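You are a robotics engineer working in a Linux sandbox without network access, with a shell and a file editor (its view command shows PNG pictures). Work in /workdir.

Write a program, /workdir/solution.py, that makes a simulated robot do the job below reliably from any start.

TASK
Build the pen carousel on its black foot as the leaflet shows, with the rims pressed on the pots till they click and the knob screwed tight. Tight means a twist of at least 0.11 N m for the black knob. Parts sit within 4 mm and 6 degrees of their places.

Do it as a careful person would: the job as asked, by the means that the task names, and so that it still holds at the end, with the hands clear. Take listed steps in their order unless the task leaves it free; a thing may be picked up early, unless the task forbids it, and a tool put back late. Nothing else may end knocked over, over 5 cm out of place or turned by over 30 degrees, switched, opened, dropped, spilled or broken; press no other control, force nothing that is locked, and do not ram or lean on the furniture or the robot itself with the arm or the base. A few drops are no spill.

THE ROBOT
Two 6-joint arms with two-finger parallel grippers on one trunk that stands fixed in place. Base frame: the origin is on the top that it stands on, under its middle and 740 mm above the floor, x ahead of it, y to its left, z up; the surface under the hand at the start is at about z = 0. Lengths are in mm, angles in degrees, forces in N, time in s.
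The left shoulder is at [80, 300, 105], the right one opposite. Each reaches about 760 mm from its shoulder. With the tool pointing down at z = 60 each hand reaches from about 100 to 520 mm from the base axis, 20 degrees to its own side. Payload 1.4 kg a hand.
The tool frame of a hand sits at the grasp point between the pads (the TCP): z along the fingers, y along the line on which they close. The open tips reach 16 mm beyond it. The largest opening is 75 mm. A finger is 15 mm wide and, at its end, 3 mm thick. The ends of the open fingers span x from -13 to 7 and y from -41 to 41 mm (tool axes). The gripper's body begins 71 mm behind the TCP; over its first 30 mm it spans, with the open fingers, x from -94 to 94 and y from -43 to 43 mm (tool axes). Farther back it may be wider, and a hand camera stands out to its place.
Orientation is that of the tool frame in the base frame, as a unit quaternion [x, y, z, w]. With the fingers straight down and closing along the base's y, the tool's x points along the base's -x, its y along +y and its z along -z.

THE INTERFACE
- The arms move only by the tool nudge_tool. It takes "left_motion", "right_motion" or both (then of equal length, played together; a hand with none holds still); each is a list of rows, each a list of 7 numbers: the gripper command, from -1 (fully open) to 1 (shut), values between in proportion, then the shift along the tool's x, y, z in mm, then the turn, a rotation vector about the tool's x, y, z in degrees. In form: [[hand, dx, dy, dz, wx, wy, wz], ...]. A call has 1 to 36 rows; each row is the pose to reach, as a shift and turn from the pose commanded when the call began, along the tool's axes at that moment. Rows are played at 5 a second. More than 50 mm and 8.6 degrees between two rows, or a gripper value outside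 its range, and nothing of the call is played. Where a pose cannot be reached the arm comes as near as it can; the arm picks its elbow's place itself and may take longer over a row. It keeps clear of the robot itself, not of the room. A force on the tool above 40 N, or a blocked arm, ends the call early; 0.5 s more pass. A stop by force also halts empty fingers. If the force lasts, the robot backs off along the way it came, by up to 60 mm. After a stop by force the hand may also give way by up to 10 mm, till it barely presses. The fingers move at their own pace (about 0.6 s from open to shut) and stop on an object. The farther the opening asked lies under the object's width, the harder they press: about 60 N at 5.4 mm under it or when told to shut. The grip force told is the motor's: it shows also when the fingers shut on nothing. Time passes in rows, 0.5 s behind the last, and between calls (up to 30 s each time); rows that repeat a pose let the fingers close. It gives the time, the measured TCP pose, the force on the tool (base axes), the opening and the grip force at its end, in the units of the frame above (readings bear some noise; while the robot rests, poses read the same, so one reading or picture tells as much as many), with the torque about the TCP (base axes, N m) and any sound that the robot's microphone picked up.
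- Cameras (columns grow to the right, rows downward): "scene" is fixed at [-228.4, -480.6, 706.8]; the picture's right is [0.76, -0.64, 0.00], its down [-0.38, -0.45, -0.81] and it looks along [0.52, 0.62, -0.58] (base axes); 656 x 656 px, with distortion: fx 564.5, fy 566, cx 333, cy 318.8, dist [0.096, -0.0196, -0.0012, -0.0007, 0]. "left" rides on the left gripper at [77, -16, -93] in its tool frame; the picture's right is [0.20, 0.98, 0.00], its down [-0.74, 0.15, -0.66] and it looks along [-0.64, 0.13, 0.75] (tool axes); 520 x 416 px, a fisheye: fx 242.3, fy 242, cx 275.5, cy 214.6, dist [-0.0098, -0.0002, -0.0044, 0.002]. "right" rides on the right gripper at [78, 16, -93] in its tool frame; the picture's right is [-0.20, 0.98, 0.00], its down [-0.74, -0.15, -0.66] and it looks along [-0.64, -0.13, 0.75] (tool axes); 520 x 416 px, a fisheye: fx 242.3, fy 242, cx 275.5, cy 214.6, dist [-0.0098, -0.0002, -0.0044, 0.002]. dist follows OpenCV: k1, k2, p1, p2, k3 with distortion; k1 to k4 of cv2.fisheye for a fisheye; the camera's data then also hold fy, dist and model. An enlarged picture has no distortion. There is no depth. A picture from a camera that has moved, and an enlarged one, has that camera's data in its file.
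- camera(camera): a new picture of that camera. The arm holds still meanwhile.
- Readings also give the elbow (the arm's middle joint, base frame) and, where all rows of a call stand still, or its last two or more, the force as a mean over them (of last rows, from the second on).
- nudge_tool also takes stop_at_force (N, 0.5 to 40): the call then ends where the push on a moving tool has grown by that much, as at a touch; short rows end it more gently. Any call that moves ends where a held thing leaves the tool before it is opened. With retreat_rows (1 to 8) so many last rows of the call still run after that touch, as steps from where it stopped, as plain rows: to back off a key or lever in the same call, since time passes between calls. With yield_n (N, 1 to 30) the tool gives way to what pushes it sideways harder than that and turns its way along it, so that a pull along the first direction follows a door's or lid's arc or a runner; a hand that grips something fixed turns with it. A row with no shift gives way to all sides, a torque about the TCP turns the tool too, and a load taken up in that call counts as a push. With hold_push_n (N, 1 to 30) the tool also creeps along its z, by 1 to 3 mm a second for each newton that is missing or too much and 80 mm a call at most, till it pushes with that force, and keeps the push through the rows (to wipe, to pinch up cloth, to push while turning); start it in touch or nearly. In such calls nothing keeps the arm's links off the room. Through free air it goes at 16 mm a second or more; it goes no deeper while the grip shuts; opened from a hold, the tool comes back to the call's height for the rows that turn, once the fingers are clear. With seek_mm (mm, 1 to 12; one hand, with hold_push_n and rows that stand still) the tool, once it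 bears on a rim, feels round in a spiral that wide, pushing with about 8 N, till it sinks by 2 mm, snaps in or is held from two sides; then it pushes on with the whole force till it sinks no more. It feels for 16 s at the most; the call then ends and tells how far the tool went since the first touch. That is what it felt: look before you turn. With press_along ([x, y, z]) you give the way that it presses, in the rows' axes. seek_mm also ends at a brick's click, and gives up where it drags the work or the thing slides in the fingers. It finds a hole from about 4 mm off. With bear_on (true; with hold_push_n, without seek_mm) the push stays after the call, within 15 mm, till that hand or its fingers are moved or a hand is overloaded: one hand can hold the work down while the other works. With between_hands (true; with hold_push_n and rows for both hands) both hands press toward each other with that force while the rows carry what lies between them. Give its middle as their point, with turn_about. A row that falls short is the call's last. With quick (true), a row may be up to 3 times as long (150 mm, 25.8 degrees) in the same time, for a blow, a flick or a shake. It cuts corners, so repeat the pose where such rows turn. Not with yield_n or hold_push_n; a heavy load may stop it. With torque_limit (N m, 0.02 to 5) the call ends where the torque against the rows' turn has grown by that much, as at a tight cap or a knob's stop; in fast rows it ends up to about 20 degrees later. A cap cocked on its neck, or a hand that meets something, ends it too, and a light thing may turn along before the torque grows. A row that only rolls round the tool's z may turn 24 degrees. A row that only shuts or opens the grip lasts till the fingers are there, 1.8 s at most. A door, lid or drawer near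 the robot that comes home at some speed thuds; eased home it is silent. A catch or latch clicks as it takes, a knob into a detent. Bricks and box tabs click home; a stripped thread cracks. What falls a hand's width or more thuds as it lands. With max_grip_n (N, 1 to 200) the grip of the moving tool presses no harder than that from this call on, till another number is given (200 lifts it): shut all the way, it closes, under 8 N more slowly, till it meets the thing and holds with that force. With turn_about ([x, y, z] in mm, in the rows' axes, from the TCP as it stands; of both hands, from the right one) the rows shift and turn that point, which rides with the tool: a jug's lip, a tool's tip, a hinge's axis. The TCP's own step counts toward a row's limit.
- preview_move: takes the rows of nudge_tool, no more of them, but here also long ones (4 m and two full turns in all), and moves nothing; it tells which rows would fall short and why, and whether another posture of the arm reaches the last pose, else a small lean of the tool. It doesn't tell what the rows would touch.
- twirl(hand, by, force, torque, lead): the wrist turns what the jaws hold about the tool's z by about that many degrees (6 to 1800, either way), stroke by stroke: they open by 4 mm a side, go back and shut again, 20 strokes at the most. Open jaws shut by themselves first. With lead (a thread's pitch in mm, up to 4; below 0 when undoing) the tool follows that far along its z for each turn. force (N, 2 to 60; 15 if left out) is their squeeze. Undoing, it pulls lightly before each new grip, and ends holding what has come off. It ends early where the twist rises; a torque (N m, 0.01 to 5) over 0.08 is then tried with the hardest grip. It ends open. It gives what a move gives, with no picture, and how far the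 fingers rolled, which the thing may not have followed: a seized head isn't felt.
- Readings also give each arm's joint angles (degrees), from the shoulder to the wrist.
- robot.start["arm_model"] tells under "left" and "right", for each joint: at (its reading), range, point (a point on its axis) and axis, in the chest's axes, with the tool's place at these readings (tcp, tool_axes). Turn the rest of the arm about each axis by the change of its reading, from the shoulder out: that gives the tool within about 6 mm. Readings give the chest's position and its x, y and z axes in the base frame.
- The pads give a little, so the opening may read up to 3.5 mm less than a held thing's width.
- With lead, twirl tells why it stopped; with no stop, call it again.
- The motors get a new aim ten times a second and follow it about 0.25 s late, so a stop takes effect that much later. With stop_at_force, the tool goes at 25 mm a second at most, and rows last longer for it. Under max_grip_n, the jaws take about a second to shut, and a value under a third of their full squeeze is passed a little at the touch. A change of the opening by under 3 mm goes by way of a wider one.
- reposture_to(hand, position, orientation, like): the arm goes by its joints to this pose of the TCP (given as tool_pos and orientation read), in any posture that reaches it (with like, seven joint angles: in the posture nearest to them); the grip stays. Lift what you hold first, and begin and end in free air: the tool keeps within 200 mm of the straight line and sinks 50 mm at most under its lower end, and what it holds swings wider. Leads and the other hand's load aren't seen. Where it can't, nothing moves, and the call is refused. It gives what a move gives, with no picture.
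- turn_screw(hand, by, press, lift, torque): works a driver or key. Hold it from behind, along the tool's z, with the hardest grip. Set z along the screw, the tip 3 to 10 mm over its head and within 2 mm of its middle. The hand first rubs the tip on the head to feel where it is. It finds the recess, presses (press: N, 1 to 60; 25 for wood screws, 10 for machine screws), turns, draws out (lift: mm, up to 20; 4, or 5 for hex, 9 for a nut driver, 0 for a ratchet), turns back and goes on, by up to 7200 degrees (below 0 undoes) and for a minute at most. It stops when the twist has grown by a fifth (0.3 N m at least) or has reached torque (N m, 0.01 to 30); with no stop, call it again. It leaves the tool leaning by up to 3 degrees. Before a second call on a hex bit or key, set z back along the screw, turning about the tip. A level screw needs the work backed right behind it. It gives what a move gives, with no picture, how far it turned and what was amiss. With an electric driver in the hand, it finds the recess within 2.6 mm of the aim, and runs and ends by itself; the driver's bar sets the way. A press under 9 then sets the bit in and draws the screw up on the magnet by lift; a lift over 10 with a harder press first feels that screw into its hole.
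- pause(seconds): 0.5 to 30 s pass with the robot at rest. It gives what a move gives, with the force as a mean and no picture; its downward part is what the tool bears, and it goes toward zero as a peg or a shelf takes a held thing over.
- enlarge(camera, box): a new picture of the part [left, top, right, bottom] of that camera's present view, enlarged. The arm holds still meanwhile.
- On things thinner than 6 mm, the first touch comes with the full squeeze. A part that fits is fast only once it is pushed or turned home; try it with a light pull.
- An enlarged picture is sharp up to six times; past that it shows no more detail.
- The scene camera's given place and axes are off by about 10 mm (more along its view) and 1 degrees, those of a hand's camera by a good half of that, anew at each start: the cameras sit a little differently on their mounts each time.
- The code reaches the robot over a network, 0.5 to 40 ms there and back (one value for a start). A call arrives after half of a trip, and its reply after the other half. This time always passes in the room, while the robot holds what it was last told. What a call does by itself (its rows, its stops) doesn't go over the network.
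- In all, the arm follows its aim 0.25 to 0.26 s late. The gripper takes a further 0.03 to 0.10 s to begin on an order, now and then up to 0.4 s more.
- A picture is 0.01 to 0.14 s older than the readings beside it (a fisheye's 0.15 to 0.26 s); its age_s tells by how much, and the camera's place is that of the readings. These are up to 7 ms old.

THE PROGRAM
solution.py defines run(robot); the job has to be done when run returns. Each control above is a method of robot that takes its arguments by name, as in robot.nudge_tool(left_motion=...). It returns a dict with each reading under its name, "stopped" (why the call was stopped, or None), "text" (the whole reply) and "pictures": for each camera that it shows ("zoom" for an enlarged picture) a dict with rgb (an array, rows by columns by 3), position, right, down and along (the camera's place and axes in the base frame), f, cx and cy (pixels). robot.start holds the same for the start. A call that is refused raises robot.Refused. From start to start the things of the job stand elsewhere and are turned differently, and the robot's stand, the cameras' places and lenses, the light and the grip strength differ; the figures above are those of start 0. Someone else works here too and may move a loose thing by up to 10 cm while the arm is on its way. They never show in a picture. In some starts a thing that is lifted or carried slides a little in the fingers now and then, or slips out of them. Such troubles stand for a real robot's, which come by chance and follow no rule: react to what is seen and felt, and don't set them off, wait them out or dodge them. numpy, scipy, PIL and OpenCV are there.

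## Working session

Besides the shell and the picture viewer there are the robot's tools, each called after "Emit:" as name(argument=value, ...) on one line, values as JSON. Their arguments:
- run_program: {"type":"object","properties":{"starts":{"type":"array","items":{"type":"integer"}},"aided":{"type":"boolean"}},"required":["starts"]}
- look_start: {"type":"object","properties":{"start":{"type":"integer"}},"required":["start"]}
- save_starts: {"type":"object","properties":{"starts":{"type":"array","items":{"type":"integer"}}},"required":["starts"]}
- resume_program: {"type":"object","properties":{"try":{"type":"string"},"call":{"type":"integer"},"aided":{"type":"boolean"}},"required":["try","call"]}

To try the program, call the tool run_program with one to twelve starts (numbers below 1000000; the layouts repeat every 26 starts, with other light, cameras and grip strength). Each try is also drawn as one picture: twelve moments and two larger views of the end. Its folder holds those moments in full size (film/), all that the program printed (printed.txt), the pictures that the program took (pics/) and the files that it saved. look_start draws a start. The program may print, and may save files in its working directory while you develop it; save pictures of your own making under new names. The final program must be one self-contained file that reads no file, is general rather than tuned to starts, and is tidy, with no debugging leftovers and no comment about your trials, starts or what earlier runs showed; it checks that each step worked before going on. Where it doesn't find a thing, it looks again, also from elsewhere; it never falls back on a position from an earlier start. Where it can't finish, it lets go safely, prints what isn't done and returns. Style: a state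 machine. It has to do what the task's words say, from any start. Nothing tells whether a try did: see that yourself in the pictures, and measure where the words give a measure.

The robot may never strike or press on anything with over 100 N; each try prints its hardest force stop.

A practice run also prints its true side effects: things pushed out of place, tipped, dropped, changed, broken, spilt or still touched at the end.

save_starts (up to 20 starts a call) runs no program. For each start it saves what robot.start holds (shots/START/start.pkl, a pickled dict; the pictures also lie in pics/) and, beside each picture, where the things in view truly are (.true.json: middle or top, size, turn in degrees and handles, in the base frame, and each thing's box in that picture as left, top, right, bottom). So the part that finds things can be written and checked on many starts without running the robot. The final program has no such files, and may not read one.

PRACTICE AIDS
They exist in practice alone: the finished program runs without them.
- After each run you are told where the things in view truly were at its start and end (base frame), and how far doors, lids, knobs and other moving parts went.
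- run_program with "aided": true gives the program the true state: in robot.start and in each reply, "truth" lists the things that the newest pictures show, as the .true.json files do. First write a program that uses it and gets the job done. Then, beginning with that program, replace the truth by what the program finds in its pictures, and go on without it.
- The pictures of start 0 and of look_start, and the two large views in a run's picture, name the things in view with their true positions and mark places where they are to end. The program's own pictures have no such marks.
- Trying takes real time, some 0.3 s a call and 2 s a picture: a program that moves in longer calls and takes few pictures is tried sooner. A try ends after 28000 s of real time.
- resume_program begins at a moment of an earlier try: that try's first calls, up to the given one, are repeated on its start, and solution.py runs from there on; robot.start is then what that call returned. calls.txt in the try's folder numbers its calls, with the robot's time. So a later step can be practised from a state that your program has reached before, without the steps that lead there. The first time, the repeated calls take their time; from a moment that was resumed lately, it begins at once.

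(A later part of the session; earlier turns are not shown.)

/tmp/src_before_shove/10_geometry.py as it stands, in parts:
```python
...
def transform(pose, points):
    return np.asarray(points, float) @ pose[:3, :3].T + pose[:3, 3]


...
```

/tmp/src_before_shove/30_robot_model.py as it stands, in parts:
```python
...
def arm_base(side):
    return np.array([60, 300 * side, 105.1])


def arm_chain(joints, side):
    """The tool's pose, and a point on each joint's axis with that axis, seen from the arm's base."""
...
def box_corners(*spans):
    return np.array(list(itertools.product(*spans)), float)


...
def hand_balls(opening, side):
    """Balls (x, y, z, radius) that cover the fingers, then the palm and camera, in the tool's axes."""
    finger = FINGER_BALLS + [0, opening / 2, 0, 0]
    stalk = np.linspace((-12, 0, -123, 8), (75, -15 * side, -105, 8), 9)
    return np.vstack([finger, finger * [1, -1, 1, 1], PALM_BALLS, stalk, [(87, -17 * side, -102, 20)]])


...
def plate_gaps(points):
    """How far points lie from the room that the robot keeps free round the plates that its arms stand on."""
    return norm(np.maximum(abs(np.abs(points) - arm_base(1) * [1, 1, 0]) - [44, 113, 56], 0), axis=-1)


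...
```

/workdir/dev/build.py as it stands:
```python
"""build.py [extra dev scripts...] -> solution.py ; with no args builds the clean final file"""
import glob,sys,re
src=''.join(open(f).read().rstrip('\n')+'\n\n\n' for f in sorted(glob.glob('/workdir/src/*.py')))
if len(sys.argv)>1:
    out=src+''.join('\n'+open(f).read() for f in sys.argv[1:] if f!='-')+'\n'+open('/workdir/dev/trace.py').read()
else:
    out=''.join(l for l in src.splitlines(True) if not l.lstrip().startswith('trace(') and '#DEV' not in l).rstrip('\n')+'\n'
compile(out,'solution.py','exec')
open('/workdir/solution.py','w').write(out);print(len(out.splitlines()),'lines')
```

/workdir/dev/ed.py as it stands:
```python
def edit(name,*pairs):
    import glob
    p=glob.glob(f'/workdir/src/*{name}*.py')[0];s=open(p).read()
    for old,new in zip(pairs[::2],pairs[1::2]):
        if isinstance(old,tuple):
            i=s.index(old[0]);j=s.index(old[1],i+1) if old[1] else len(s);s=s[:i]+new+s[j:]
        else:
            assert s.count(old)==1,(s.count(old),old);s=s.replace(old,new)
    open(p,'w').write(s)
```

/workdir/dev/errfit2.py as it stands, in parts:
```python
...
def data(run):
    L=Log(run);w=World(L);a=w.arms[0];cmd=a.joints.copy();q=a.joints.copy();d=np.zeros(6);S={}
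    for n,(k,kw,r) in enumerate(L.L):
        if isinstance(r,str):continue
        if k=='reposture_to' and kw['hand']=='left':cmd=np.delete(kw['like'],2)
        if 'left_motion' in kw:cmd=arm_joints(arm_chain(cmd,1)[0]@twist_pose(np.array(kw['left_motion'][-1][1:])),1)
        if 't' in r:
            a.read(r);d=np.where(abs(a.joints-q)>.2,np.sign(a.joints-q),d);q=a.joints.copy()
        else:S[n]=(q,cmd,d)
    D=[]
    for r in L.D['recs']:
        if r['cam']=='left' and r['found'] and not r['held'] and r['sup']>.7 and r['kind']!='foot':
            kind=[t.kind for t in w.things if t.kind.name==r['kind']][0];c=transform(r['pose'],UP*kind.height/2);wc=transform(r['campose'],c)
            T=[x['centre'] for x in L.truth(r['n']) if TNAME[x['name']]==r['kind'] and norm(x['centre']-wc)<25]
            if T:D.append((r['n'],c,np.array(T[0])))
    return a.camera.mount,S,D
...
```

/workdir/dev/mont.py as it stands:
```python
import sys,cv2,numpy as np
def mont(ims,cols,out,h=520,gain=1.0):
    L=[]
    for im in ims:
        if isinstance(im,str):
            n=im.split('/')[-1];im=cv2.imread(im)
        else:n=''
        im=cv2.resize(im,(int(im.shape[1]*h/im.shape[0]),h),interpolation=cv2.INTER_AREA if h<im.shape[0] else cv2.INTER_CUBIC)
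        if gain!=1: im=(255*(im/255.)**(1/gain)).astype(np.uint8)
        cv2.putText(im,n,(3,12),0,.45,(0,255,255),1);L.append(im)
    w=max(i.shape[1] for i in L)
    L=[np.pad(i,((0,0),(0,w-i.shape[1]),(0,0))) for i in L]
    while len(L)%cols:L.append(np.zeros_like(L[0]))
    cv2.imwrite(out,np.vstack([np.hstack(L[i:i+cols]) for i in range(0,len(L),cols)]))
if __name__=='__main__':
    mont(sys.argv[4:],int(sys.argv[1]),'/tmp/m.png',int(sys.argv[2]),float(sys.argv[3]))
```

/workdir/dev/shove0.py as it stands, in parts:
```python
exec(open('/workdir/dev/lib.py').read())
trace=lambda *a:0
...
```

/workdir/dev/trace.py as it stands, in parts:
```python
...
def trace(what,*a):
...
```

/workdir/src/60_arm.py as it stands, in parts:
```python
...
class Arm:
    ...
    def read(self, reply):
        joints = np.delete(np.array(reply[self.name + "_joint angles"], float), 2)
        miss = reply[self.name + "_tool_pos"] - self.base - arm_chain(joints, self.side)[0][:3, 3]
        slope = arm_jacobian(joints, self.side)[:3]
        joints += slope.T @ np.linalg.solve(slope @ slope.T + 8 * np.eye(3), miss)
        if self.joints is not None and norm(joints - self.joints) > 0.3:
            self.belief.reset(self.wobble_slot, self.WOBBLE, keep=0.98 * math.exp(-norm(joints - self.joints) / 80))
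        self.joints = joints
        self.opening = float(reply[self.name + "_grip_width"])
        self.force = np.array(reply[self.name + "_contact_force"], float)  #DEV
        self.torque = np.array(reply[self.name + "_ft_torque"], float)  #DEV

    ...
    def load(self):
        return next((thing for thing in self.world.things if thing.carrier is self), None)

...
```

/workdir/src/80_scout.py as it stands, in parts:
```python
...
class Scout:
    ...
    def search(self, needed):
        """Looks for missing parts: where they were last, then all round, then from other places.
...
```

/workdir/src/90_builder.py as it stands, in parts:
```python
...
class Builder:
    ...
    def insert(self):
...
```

```bash
cd /workdir; f=runs/049_start152/trace.txt; a=$(grep -n "PLAN knob" $f | head -1 | cut -d: -f1); b=$(grep -n "blue ring has slipped" $f | cut -d: -f1); sed -n "${a},${b}p" $f | grep -v "^      \[" | cut -c1-330; f=runs/049_start153/trace.txt; n=$(grep -n "Setback" $f | cut -d: -f1); sed -n "$((n-30)),$((n+22))p" $f | grep -E "rim|STATE|settle" | cut -c1-140;  f=runs/049_start151/trace.txt; n=$(grep -n "rim meets" $f | cut -d: -f1); sed -n "$((n-60)),$((n+80))p" $f | grep -v "^      \[" | cut -c1-140
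```

```text
  #44 t=54 PLAN knob [142.51 253.4 ] -> [203.63  68.05   0.  ] left -12 210 60 0 None 5.1 8.3
  #44 t=54 travel right [ 16.56 175.   245.     0.    35.    -0.  ] [6]
#45 t=74 STATE APPROACH
  #45 t=74 travel left [-24.72  99.97  49.03  54.72 -12.    -0.  ] [4, 33]
  #49 t=81 travel left [-25.05  99.87  49.02  55.05 -12.    -0.  ] [2]
   !! call 50 None ["left hand out of reach, approached as far as the arm can: row 1 (row 1: the arm would meet the robot's body; short by 5.0 mm and 1.0 degrees)"]
     settle 0 [-5.41 -0.08 -0.95] 1.4
   !! call 53 None ["left hand out of reach, approached as far as the arm can: row 1 (row 1: the arm would meet the robot's body; short by 6.0 mm and 1.0 degrees)"]
     settle 1 [-5.06 -0.01 -1.06] 1.3
   !! call 55 None ["left hand out of reach, approached as far as the arm can: row 1 (row 1: the arm would meet the robot's body; short by 5.0 mm and 1.0 degrees)"]
  #56 t=86 settled [-5.04  0.05 -1.01]
#56 t=86 STATE GRIP
   !! call 57 None ["left hand out of reach, approached as far as the arm can: row 3 (row 3: the arm would meet the robot's body; short by 8.0 mm and 0.0 degrees)"]
     settle 0 [-10.04  -2.69 -23.57] 1.1
   !! call 60 None ["left hand out of reach, approached as far as the arm can: row 2 (row 2: the arm would meet the robot's body; short by 4.0 mm and 0.0 degrees)"]
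     settle 1 [ -9.13  -2.26 -16.8 ] 1.1
   !! call 62 None ["left hand out of reach, approached as far as the arm can: row 2 (row 2: the arm would meet the robot's body; short by 4.0 mm and 1.0 degrees)"]
     settle 2 [ -7.91  -1.78 -11.94] 0.9
   !! call 64 None ["left hand out of reach, approached as far as the arm can: row 1 (row 1: the arm would meet the robot's body; short by 4.0 mm and 0.0 degrees)"]
  #65 t=93 settled [ -7.82  -1.84 -11.92]
Setback: the fingers don't get round the knob
#65 t=93 STATE RECOVER
   !! call 67 None ["left hand out of reach, approached as far as the arm can: row 7 (row 7: the arm would meet the robot's body; short by 13.0 mm and 0.0 degrees)"]
   !! refused reposture_to it found no way there; nothing moved
#68 t=96 STATE PLAN
  #68 t=96 forecast knob 4.1 False
  #68 t=96 PLAN blue ring [448.9  289.66] -> [303.49 217.68  15.92] left 35 180 165 68 None 0.1 2.1
#68 t=96 STATE APPROACH
  #68 t=96 travel left [ -1.53 389.03 125.     1.53  35.    -0.  ] [24, 21]
   !! refused reposture_to it found no way there; nothing moved
  #73 t=120 travel left [ -1.52 389.28  44.01   1.52  35.    -0.  ] [10]
     settle 0 [-1.76 -0.88  2.63] 0.3
  #76 t=123 settled [-1.76 -0.88  2.63]
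#76 t=123 STATE GRIP
     settle 0 [-1.29 -0.48 -0.43] 0.3
     settle 1 [-0.88  0.05 -0.32] 0.3
  #79 t=127 settled [-0.88  0.05 -0.32]
  #79 t=127 pad [ 0.88 -0.05 12.32]
#81 t=132 STATE CARRY
  #82 t=132 travel left [-18.64 257.59 194.15   3.64  34.97  -0.01] [9, 15, 8]
   !! call 83 stopped in row 8 (left hand): the held thing left the tool; the commanded pose is now the measured one ['stopped in row 8 (left hand): the held thing left the tool; the commanded pose is now the measured one']
Setback: the blue ring has slipped out of the fingers
      [277] left rim seen 1.00 sup 0.69 col 1.60 sur 0.4 tw [-0.2 -0.1 -0.  -0.1  0.  -0. ] 
      [277] left rim seen 0.72 sup 0.84 col 1.59 sur 0.3 tw [-0.2 -0.2  0.4  0.2 -0.1 -0. ] 
      [277] left rim seen 1.00 sup 0.80 col 1.60 sur 0.7 tw [ 0.  -0.2 -0.  -0.1 -0.1  0. ] 
      [278] scene+ rim seen 1.00 sup 0.76 col 1.60 sur 0.6 tw [ 0.   0.   0.   0.  -0.2 -0. ] 
      [278] scene+ rim seen 0.30 sup 0.75 col 1.60 sur 0.0 tw [-0.  -0.1  0.  -0.  -0.  -0. ] 
      [278] scene+ rim seen 1.00 sup 0.85 col 1.59 sur 0.4 tw [ 0.1  0.   0.  -0.  -0.1 -0. ] 
      [280] left rim seen 1.00 sup 0.74 col 1.60 sur 0.5 tw [-0.2 -0.1 -0.1 -0.  -0.1 -0. ] 
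      [280] left rim seen 1.00 sup 0.81 col 1.60 sur 1.1 tw [ 0.1 -0.   0.  -0.1 -0.2 -0. ] 
     settle 0 [-2.44  0.65 -1.41] 0.3
     settle 1 [-0.14 -0.54 -1.35] 0.4
  #281 t=425 settled [-0.14 -0.54 -1.35]
#281 t=425 STATE GRIP
      [283] left+ rim seen 1.00 sup 0.07 col 0.61 sur 0.2 tw [-0.   0.2 -0.2  0.1  0.1  0. ] MISS
      [284] left+ rim seen 1.00 sup 0.05 col 0.62 sur 2.1 tw [ 1.1  0.2  0.5 -0.  -0.2  0. ] MISS
      [284] left+ rim seen 1.00 sup 0.06 col 0.62 sur 0.1 tw [0.9 1.1 0.1 0.1 0.  0. ] MISS
      [285] scene+ rim seen 0.69 sup 0.06 col 0.77 sur 0.1 tw [ 0.7 -0.7  0.  -0.   0.  -0. ] MISS
      [285] scene+ rim seen 0.69 sup 0.07 col 0.77 sur 0.0 tw [ 0.6 -0.6  0.  -0.   0.  -0. ] MISS
      [286] right+ rim seen 0.43 sup 0.05 col 0.66 sur 0.3 tw [-3.8 -1.   0.   0.   0.   0. ] MISS
Setback: the rim isn't between the fingers
#286 t=428 STATE RECOVER
#288 t=433 STATE PLAN
  #289 t=433 found rim [433.74 146.02   7.21] 0 81
      [289] scene+ rim seen 1.00 sup 0.82 col 0.98 sur 1.0 tw [ 0.  -0.   0.  -0.1 -0.2  0. ] 
  #290 t=433 flip rim scene 1 0 81
  #290 t=433 flip rim scene -1 180 53
  #291 t=433 flip rim right 1 0 63
  #291 t=433 flip rim right -1 180 61
  #292 t=433 flip rim left 1 0 75
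  #292 t=433 flip rim left -1 180 36
      [293] scene+ rim seen 1.00 sup 0.81 col 0.99 sur 0.5 tw [-0.1 -0.1 -0.  -0.  -0.2  0. ] 
      [294] right+ rim seen 1.00 sup 0.66 col 1.00 sur 1.4 tw [0.1 0.  0.1 0.1 0.2 0. ] 
  #294 t=433 PLAN rim [435.34 145.84] -> [448.8  286.89 111.58] left 15 150 180 0 None 0.0 0.3
#294 t=433 STATE APPROACH
      [296] left rim seen 1.00 sup 0.74 col 1.58 sur 0.8 tw [-0.4 -0.1 -0.  -0.  -0.1 -0. ] 
      [296] left rim seen 0.40 sup 0.75 col 1.60 sur 0.5 tw [ 0.  -0.1  0.2 -0.2  0.1 -0. ] 
      [296] left rim seen 1.00 sup 0.79 col 1.59 sur 0.5 tw [-0.2 -0.2 -0.   0.  -0.1  0. ] 
  #283 t=347 PLAN rim [512.31 129.38] -> [485.41 344.18 111.24] left 25 165 150 0 None 0.0 0.8
#283 t=347 STATE APPROACH
  #283 t=347 travel left [-20.67 483.35 125.     5.67  25.    -0.  ] [6, 20]
  #287 t=353 travel left [-20.67 483.33  44.     5.67  25.    -0.  ] [9]
     settle 0 [-0.42  0.19 -1.3 ] 0.2
  #289 t=356 settled [-0.42  0.19 -1.3 ]
#289 t=356 STATE GRIP
     settle 0 [-1.9   0.6  -1.29] 0.4
     settle 1 [-1.06  0.01 -1.09] 0.2
  #292 t=360 settled [-1.06  0.01 -1.09]
  #292 t=360 pad [ 1.06 -0.01 13.09]
#294 t=365 STATE CARRY
  #295 t=365 travel left [  5.78 428.31 146.16 -35.78  25.03   0.14] [14, 26, 9]
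#298 t=377 STATE LINE_UP
#302 t=377 STATE INSERT
  #303 t=380 down 0 2.0 [-2.69 -0.46 -4.61] [-0.4  0.   1. ]
  #304 t=382 down 1 2.0 [-4.14 -1.24 -3.67] [0.1 0.9 2.6]
Setback: the rim meets something on its way down
#304 t=382 STATE RECOVER
#305 t=384 STATE CARRY
  #306 t=384 travel left [  5.63 428.77 146.5  -35.63  27.75   0.18] [1]
#307 t=386 STATE LINE_UP
#311 t=386 STATE INSERT
  #312 t=390 down 0 2.0 [-0.54 -0.02 -1.29] [-1.1 -0.6 -1.1]
  #314 t=390 off [0.22 0.15 1.66] 0.4500806750909453
#314 t=390 STATE PRESS
  #315 t=392 press 1.5 [ 1.8   0.3  -0.18] [-0.1  0.3  2.1]
   !! call 316 None ['heard: snap']
  #316 t=393 press 3 [ 2.21 -0.11  1.31] [-0.7 -0.6  3.4]
#317 t=394 STATE RELEASE
#319 t=397 STATE CHECK
#320 t=397 STATE PLAN
  #320 t=397 PLAN rim [231.8  191.82] -> [475.82 246.08 111.2 ] left 20 120 210 0 None 0.1 0.7
#320 t=397 STATE APPROACH
  #320 t=397 travel left [-32.2  203.04 125.   -27.8   20.    -0.  ] [6, 29]
  #324 t=403 travel left [-32.19 203.06  44.   -27.81  20.    -0.  ] [9]
     settle 0 [-1.59  1.37 -1.6 ] 0.5
  #326 t=406 settled [-1.59  1.37 -1.6 ]
#326 t=406 STATE GRIP
     settle 0 [ 0.3   0.43 -0.65] 0.0
  #328 t=409 settled [ 0.3   0.43 -0.65]
  #328 t=409 pad [-0.3  -0.43 12.65]
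```

```bash
cd /workdir; cat > /tmp/a.py <<'E'
exec(open('/workdir/dev/lib.py').read())
import re,os
for f in sorted(glob.glob('runs/04*_start*/trace.txt')):
    ns=[int(m) for m in re.findall(r"!! call (\d+) .*would meet",open(f).read())]
    if not ns:continue
    D=pickle.load(open(f.replace('trace.txt','log.pkl'),'rb'))['log'];print(f,len(ns))
    for n in ns:
        if n>=len(D) or 'would meet' not in D[n][2]['text']:continue
        r=D[n][2];name='left' if 'left_motion' in D[n][1] else 'right';side=1 if name=='left' else -1
        j=np.delete(np.array(r[name+'_joint angles']),2);op=r[name+'_grip_width']
        tool,points,_=arm_chain(j,side);hand=hand_balls(op,side);c=transform(tool,hand[:,:3])
        bases = box_corners((0,), (0, -2 * arm_base(side)[1]), (-70, -35, 0), (54,))
        arm = np.vstack([bases, np.linspace((*points[1], 50), (*points[2], 45), 9)])
        G=cdist(c,arm[:,:3])-arm[:,3]-hand[:,3:];i,k=np.unravel_index(G.argmin(),G.shape);pg=plate_gaps(c+arm_base(side))-hand[:,3]
        print(' ',n,j.round(),'gap',G.min().round(1),hand[i],c[i].round(),arm[k].round(),'plate',pg.min().round(1),hand[pg.argmin()].round(),re.search('would meet ([^;]*)',r['text'])[1])
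E
python3 /tmp/a.py
```

```text
runs/044_start112/trace.txt 1
  54 [ 31. -20. 146.  62.  80.  30.] gap 7.3 [ -5.  30. -75.  15.] [ 74. -55.  -4.] [ 17. -10.   0.  50.] plate 1.6 [ 4. 27. 14.  2.] the robot's body
runs/048_start138/trace.txt 2
  53 [ 31. -21. 145.  64.  81.  30.] gap 6.4 [ -5.  30. -75.  15.] [ 74. -53.   2.] [ 17. -10.   0.  50.] plate 1.4 [ 4. 27. 14.  2.] the robot's body
  56 [ 31. -21. 147.  61.  81.  31.] gap 5.1 [ -5.  30. -75.  15.] [ 72. -53.  -9.] [ 17. -10.   0.  50.] plate -0.3 [ 4. 27. 14.  2.] the robot's body
runs/049_start152/trace.txt 8
  50 [  2. -19. 138.  72.  86.  29.] gap 7.4 [ -3.88  32.83 -42.     9.88] [87. -3. -4.] [20. -1.  0. 50.] plate 26.7 [ 4. 25. 14.  2.] the robot's body
  53 [  2. -19. 138.  72.  86.  29.] gap 7.1 [ -3.88  32.83 -42.     9.88] [87. -3. -3.] [20. -1.  0. 50.] plate 26.3 [ 4. 25. 14.  2.] the robot's body
  55 [  2. -19. 138.  72.  86.  29.] gap 7.1 [ -3.88  32.83 -42.     9.88] [87. -3. -3.] [20. -1.  0. 50.] plate 26.2 [ 4. 25. 14.  2.] the robot's body
  57 [  2. -19. 141.  70.  86.  30.] gap 4.9 [ -3.88  32.83 -42.     9.88] [ 83.  -5. -13.] [20. -1.  0. 50.] plate 22.5 [ 4. 25. 14.  2.] the robot's body
  60 [  3. -18. 142.  68.  86.  30.] gap 4.3 [ -5.5   34.45 -54.    11.5 ] [85. -2. -8.] [20. -1.  0. 50.] plate 21.3 [ 4. 25. 14.  2.] the robot's body
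  62 [  3. -18. 143.  67.  86.  30.] gap 4.1 [ -5.5   34.45 -54.    11.5 ] [ 84.  -3. -13.] [20. -1.  0. 50.] plate 20.2 [ 4. 25. 14.  2.] the robot's body
  64 [  3. -18. 143.  67.  86.  30.] gap 4.7 [ -5.5   34.45 -54.    11.5 ] [ 85.  -3. -13.] [20. -1.  0. 50.] plate 20.7 [ 4. 25. 14.  2.] the robot's body
  67 [  3. -21. 131.  83.  86.  30.] gap -1.7 [ 3.43 30.62  3.    2.57] [ 69. -14.  -5.] [20. -1.  0. 50.] plate 38.4 [ 4. 30. 14.  2.] the robot's body
```

```bash
cd /workdir; cat dev/plan0.py; (python3 dev/plan0.py 2 6 8 11 15 22 0 > /tmp/p_old.txt &) ; sleep 3; cat > /tmp/e.py <<'E'
import sys; sys.path.insert(0,'/workdir/dev')
from ed import edit
edit('robot_model','np.vstack([bases, np.linspace((*points[1], 50)','np.vstack([bases, (*points[1], 57), np.linspace((*points[1], 50)')
E
python3 /tmp/e.py; python3 dev/plan0.py 2 6 8 11 15 22 0 > /tmp/p_new.txt; sleep 20; cut -c1-400 /tmp/p_old.txt; echo; cut -c1-400 /tmp/p_new.txt
```

```text
"""offline: start glide, homes, survey stances, and the whole plan on true layouts"""
exec(open('/workdir/dev/lib.py').read())
trace=lambda *a:0
def goto(w,a,pose,load=None,op=75):
    legs=Planner(w,a,op,w.layout(),load=load).way(pose)
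    j=a.solve(pose,-20);a.joints=j;return legs is not None
for st in map(int,sys.argv[1:]):
    w=true_world(st);t0=time.time();out=[]
    f=Fake(st)
    for a in w.arms:
        keep=a.joints;a.read(f.start);start=pose_stance(a,a.pose)
        raised=start+[0,-30,max(0,160-start[2]),0,10,0];S=[start,raised,np.r_[raised[:2],HOME[2:]],HOME]
        P=Planner(w,a,75,w.layout());g=[P.check(p)[0] for x,y in zip(S,S[1:]) for p in stance_line(a,x,y)]
        a.joints=keep;mid=np.mean([t.position for t in w.known()],0);looks=[]
        for turn,d,h,sw,ti in((8,175,245,0,35),(-12,200,215,20,22)):
            looks.append([int(P.check(stance_pose(a,[heading(mid-a.base)+turn*a.side,d+fa,h,sw*a.side,ti,0]))[0]) for fa in(0,40,80,120)])
        out.append(f"{a.name} glide {min(x for x in g if x>-90):.0f} home {pose_stance(a,a.home)[0]:.0f}/{P.check(a.home)[0]:.0f} {looks}")
    print(st,w.foot.position[:2],w.sides);out=[]
    steps=leaflet(w.foot);w.foot.built_in=True;n=0
    for a in w.arms:a.joints=a.solve(a.home)
    while not all(s.done for s in steps):
        t1=time.time()
        try:g=next_grasp(w,steps,n<8)
        finally:pass
        if g.cost==math.inf:out.append('!!none');break
        a,t,s=g.arm,g.thing,g.step;o=w.other(a);ok=goto(w,o,o.home) if norm(o.miss(o.home))>20 else True
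        P0=t.pose;pick=hand_pose(t.position+t.kind.grip_height*UP,g.pick_azimuth,g.tilt)
        ok1=goto(w,a,pick_pose(t.kind,t.pose,g.pick_azimuth,g.tilt,32),op=min(75,t.kind.opening));a.joints=a.solve(pick);t.put(inverse(a.pose)@t.pose,0,a);a.joints=a.solve(pick_pose(t.kind,P0,g.pick_azimuth,g.tilt,32))
        seat=s.target(w.layout());place=hand_pose(seat+(t.kind.grip_height+s.depth+HOVER)*UP,g.place_azimuth,g.tilt)
        ok2=goto(w,a,place,t,t.kind.width);R=t.pose[:3,:3]
        if s.support:t.put(make_pose(s.seat,s.support.pose[:3,:3].T@R),0,s.support)
        else:t.put(make_pose(seat,R),0);n+=1
        s.thing,s.done,t.built_in=t,True,s.support is not None
        out.append(f"{'' if s.support else 'ASIDE-'}{t.kind.name[-4:]}:{a.name[0]}{g.tilt}{'~%d'%g.sweep if g.sweep else ''}/{g.pick_cost:.1f}/{g.cost:.1f}{'' if ok and ok1 and ok2 else '!!way%d%d%d'%(ok,ok1,ok2)}"+(f"({time.time()-t1:.0f}s)" if time.time()-t1>8 else ''))
    print('   ',*out,f'{time.time()-t0:.0f}s',flush=True)
Still running in the background as job /tmp/bash_jobs.1000/bed332f11421 (pid 15489).
```

```bash
cat /tmp/bash_jobs.1000/bed332f11421/rc 2>/dev/null; echo ---; cat /tmp/p_old.txt | tail -60; echo ------; cat /tmp/p_new.txt | tail -60; ps aux | grep plan0 | head
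```

```text
---
2 [300. 120.] [-425.  425.]
    ASIDE-ring:l-12/0.3/3.1(15s) ASIDE-dish:l30/0.2/0.7(8s) ring:l30/0.4/2.5(14s) able:l35/0.0/1.5 pot:l10/0.3/1.0 pot:l35/0.0/0.3 pot:r35/0.2/0.5 rim:l10/0.0/0.2(9s) rim:l30/1.0/1.8 rim:l15/0.1/0.6(10s) eeve:r53/0.0/3.8 dish:l25/0.0/1.2 llar:r35/0.4/1.3 knob:l35~50/0.4/1.5 111s
6 [300. 120.] [-425.  425.]
    ASIDE-ring:r35/4.2/4.6(9s) ASIDE-dish:l30/0.0/0.4 ring:r35/0.0/2.1 able:l35/0.0/1.5 pot:l20/0.0/0.5 pot:l25/0.0/0.2(9s) pot:r40/0.0/0.5 rim:l20/0.0/0.4(8s) rim:l30/0.0/0.8 rim:r35/0.3/1.6 eeve:r57/0.6/4.3 dish:l35/0.9/2.3 llar:l30/0.2/0.8 knob:l30~50/0.0/1.0 88s
8 [300. 120.] [-425.  425.]
    ASIDE-ring:l-12/3.4/6.4(12s) ASIDE-dish:l30/0.0/0.7(8s) ring:l30/0.1/2.1(13s) able:l35/0.0/1.5 pot:r30/0.0/0.3 pot:l40/0.0/0.9(12s) pot:r40/0.1/0.8(8s) rim:l10/0.2/0.4 rim:l10/0.0/0.3 rim:l25/0.0/0.5 eeve:r53/0.0/3.9 dish:l25/0.0/1.2 llar:l20/0.1/0.9 knob:l35~50/0.3/1.4 97s
11 [300. 220.] [-425.  513.]
    ASIDE-dish:l30/0.0/0.3 ring:l35/0.5/2.5 able:l35/0.0/1.4 pot:l20/0.0/0.3 pot:l30/0.0/0.3 pot:l35/0.0/0.5(11s) rim:l10/0.0/0.2 rim:l10/0.0/0.3 rim:l30/0.1/1.2 eeve:l53/0.0/3.8 dish:l15/0.2/1.4 llar:r53/2.5/4.4 knob:l30~50/0.0/1.0 69s
15 [250. 220.] [-425.  504.]
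    ASIDE-llar:l0/1.0/2.5 ASIDE-knob:l-12/1.7/5.2(11s) ring:l35/0.2/2.2(12s) ASIDE-pot:l30/0.0/0.3 able:l35/0.1/1.6(9s) pot:l20/0.5/0.8 pot:l25/0.0/0.3(9s) pot:r30/0.0/0.3 rim:l10/0.0/0.2(9s) rim:l30/2.0/2.9(10s) rim:r35/0.1/1.5 eeve:l35/0.0/3.4 dish:l25/0.8/2.0 llar:l30/0.0/0.6 knob:l35~40/0.0/2.3 97s
22 [300. 220.] [-425.  533.]
    ASIDE-knob:l-12/3.5/6.5(14s) ring:l35/0.1/2.1(10s) able:l35/0.1/1.6 pot:l20/0.0/0.4 pot:l35/0.2/0.8 pot:l45/0.0/0.6(11s) rim:l10/0.0/0.2(8s) rim:l10/0.0/0.4(9s) rim:l10/0.0/0.4 eeve:r55/0.0/4.2 dish:l25/0.0/1.2 llar:l40/0.4/1.2 knob:l30~50/0.1/1.1 94s
0 [300. 220.] [-425.  518.]
    ASIDE-knob:l15/1.3/1.8 ring:l35/0.1/2.1(10s) able:l35/0.1/1.5 pot:l20/0.0/0.4 pot:l30/0.0/0.2(10s) pot:r35/0.0/0.4 rim:l10/0.0/0.2 rim:l10/0.0/0.3 rim:l30/0.1/1.3 eeve:l53/0.0/3.5 dish:l15/0.1/1.4 llar:l40/0.5/1.4 knob:l30~50/0.0/1.0 80s
------
2 [300. 120.] [-425.  425.]
    ASIDE-ring:l-12/0.9/3.6(15s) ASIDE-dish:l30/0.2/0.7(8s) ring:l20/0.4/2.7(14s) able:l35/0.0/1.5 pot:l10/0.3/1.0 pot:l35/0.0/0.3 pot:r35/0.2/0.5 rim:l10/0.0/0.2(9s) rim:l30/1.0/1.8 rim:l15/0.1/0.6(10s) eeve:r53/0.0/3.8 dish:l25/0.0/1.2 llar:r35/0.4/1.3 knob:l35~50/0.4/1.5 111s
6 [300. 120.] [-425.  425.]
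    ASIDE-ring:r35/4.2/4.6(9s) ASIDE-dish:l30/0.0/0.4 ring:r35/0.0/2.1 able:l35/0.0/1.5(8s) pot:l20/0.0/0.5 pot:l25/0.0/0.2(9s) pot:r40/0.0/0.5 rim:l20/0.0/0.4(8s) rim:l30/0.0/0.8 rim:r35/0.3/1.6 eeve:r57/0.6/4.3 dish:l35/0.9/2.3 llar:l30/0.2/0.8 knob:l30~50/0.0/1.0 88s
8 [300. 120.] [-425.  425.]
    ASIDE-llar:l30/0.4/0.6 ASIDE-ring:l-25/6.3/13.2(13s) ASIDE-dish:l30/0.0/0.7(9s) ring:l20/0.4/2.7(8s) able:l35/0.0/1.5 pot:r30/0.0/0.3 pot:l40/0.0/0.9(12s) pot:r40/0.1/0.8(8s) rim:l10/0.2/0.4 rim:l10/0.0/0.3 rim:l25/0.0/0.5 eeve:r53/0.0/3.9 dish:l25/0.0/1.2 llar:l30/0.2/0.9 knob:l35~50/0.3/1.4 102s
11 [300. 220.] [-425.  513.]
    ASIDE-dish:l30/0.0/0.3 ring:l35/0.5/2.5 able:l35/0.0/1.4 pot:l20/0.0/0.3 pot:l30/0.0/0.3 pot:l35/0.0/0.5(11s) rim:l10/0.0/0.2 rim:l10/0.0/0.3 rim:l30/0.1/1.2 eeve:l53/0.0/3.8 dish:l15/0.2/1.4 llar:r53/2.5/4.4 knob:l30~50/0.0/1.0 71s
15 [250. 220.] [-425.  504.]
    ASIDE-llar:l0/2.6/4.1 ASIDE-knob:l-12/2.0/5.5(10s) ring:l35/0.2/2.2(12s) ASIDE-pot:l30/0.0/0.3 able:l35/0.1/1.6(9s) pot:l20/0.5/0.8 pot:l25/0.0/0.3(9s) pot:r30/0.0/0.3 rim:l10/0.0/0.2(9s) rim:l30/2.0/2.9(9s) rim:r35/0.1/1.5 eeve:l35/0.0/3.4 dish:l25/0.8/2.0 llar:l30/0.0/0.6 knob:l35~40/0.0/2.3 97s
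22 [300. 220.] [-425.  533.]
    ring:l35/0.1/2.1(16s) able:l35/0.1/1.6(18s) pot:l20/0.0/0.4(15s) pot:l35/0.3/0.8(15s) pot:r40/0.1/0.7(15s) rim:l10/0.0/0.2(17s) rim:l10/0.0/0.4(19s) rim:l10/0.0/0.4(18s) eeve:r55/0.0/4.2(15s) ASIDE-knob:r51/4.0/7.1(13s) dish:l25/0.0/1.2 llar:l40/0.4/1.2 knob:l30~50/0.0/1.0 174s
agent    15526  0.0  0.0   4320  2640 ?        S    16:37   0:00 grep plan0
```

```bash
kill -- -$(cat /tmp/bash_jobs.1000/bed332f11421/pid) 2>/dev/null; cd /workdir; grep -n "points\[1\], 57" src/30_robot_model.py; python3 - <<'E'
p='/workdir/src/30_robot_model.py'
s=open(p).read()
assert s.count('(*points[1], 57), ')==1
open(p,'w').write(s.replace('(*points[1], 57), ',''))
E
grep -n "def own_gap" -A22 src/30_robot_model.py; python3 dev/build.py; wc -l solution.py; python3 dev/unused.py; grep -n "truth\|trace\|open(\|pickle\|DEV" solution.py
```

```text
170:    arm = np.vstack([bases, (*points[1], 57), np.linspace((*points[1], 50), (*points[2], 45), 9)])
164:def own_gap(joints, side, opening):
165-    """The room that the hand has toward the arms' bases and plates, and toward its own upper arm."""
166-    tool, points, _ = arm_chain(joints, side)
167-    hand = hand_balls(opening, side)
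168-    centres = transform(tool, hand[:, :3])
169-    bases = box_corners((0,), (0, -2 * arm_base(side)[1]), (-70, -35, 0), (54,))
170-    arm = np.vstack([bases, np.linspace((*points[1], 50), (*points[2], 45), 9)])
171-    gaps = plate_gaps(centres + arm_base(side)) - hand[:, 3]
172-    return min((ball_gaps(centres, arm) - hand[:, 3]).min(), gaps.min())
173-
174-
175-def link_balls(points, axes, side):
176-    """Balls that cover the arm from its shoulder to its wrist."""
177-    motor = 60 * side * axes[4]
178-    heel = points[2] + 60 * Rotation.from_rotvec((FOREARM_KINK - 90) * RAD * axes[2]).apply(unit(points[3] - points[2]))
179-    centres = np.vstack([np.linspace(points[1], points[2], 8), np.linspace(heel, points[3], 8),
180-                         (points[3] + points[4] + motor) / 2, points[4] + motor])
181-    return np.c_[centres, [40] * 7 + [54, 57, 45, 38, 36, 34, 34, 34, 40, 38, 38]]
182-
183-
2706 lines
2706 solution.py
attr sag_slot 1203
attr scale_slot 1205
```

```bash
cd /workdir; grep -n "sag_slot\|scale_slot" solution.py; cp solution.py /workdir/dev/clean_v1.py; md5sum solution.py
```

```text
1203:        self.sag_slot = belief.slot([0, 0.15, 0.25, 1.2, 1.2, 0])
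1205:        self.scale_slot = belief.slot(0.6)
50078ee66cf1334762dfbeea07129db2  solution.py
```

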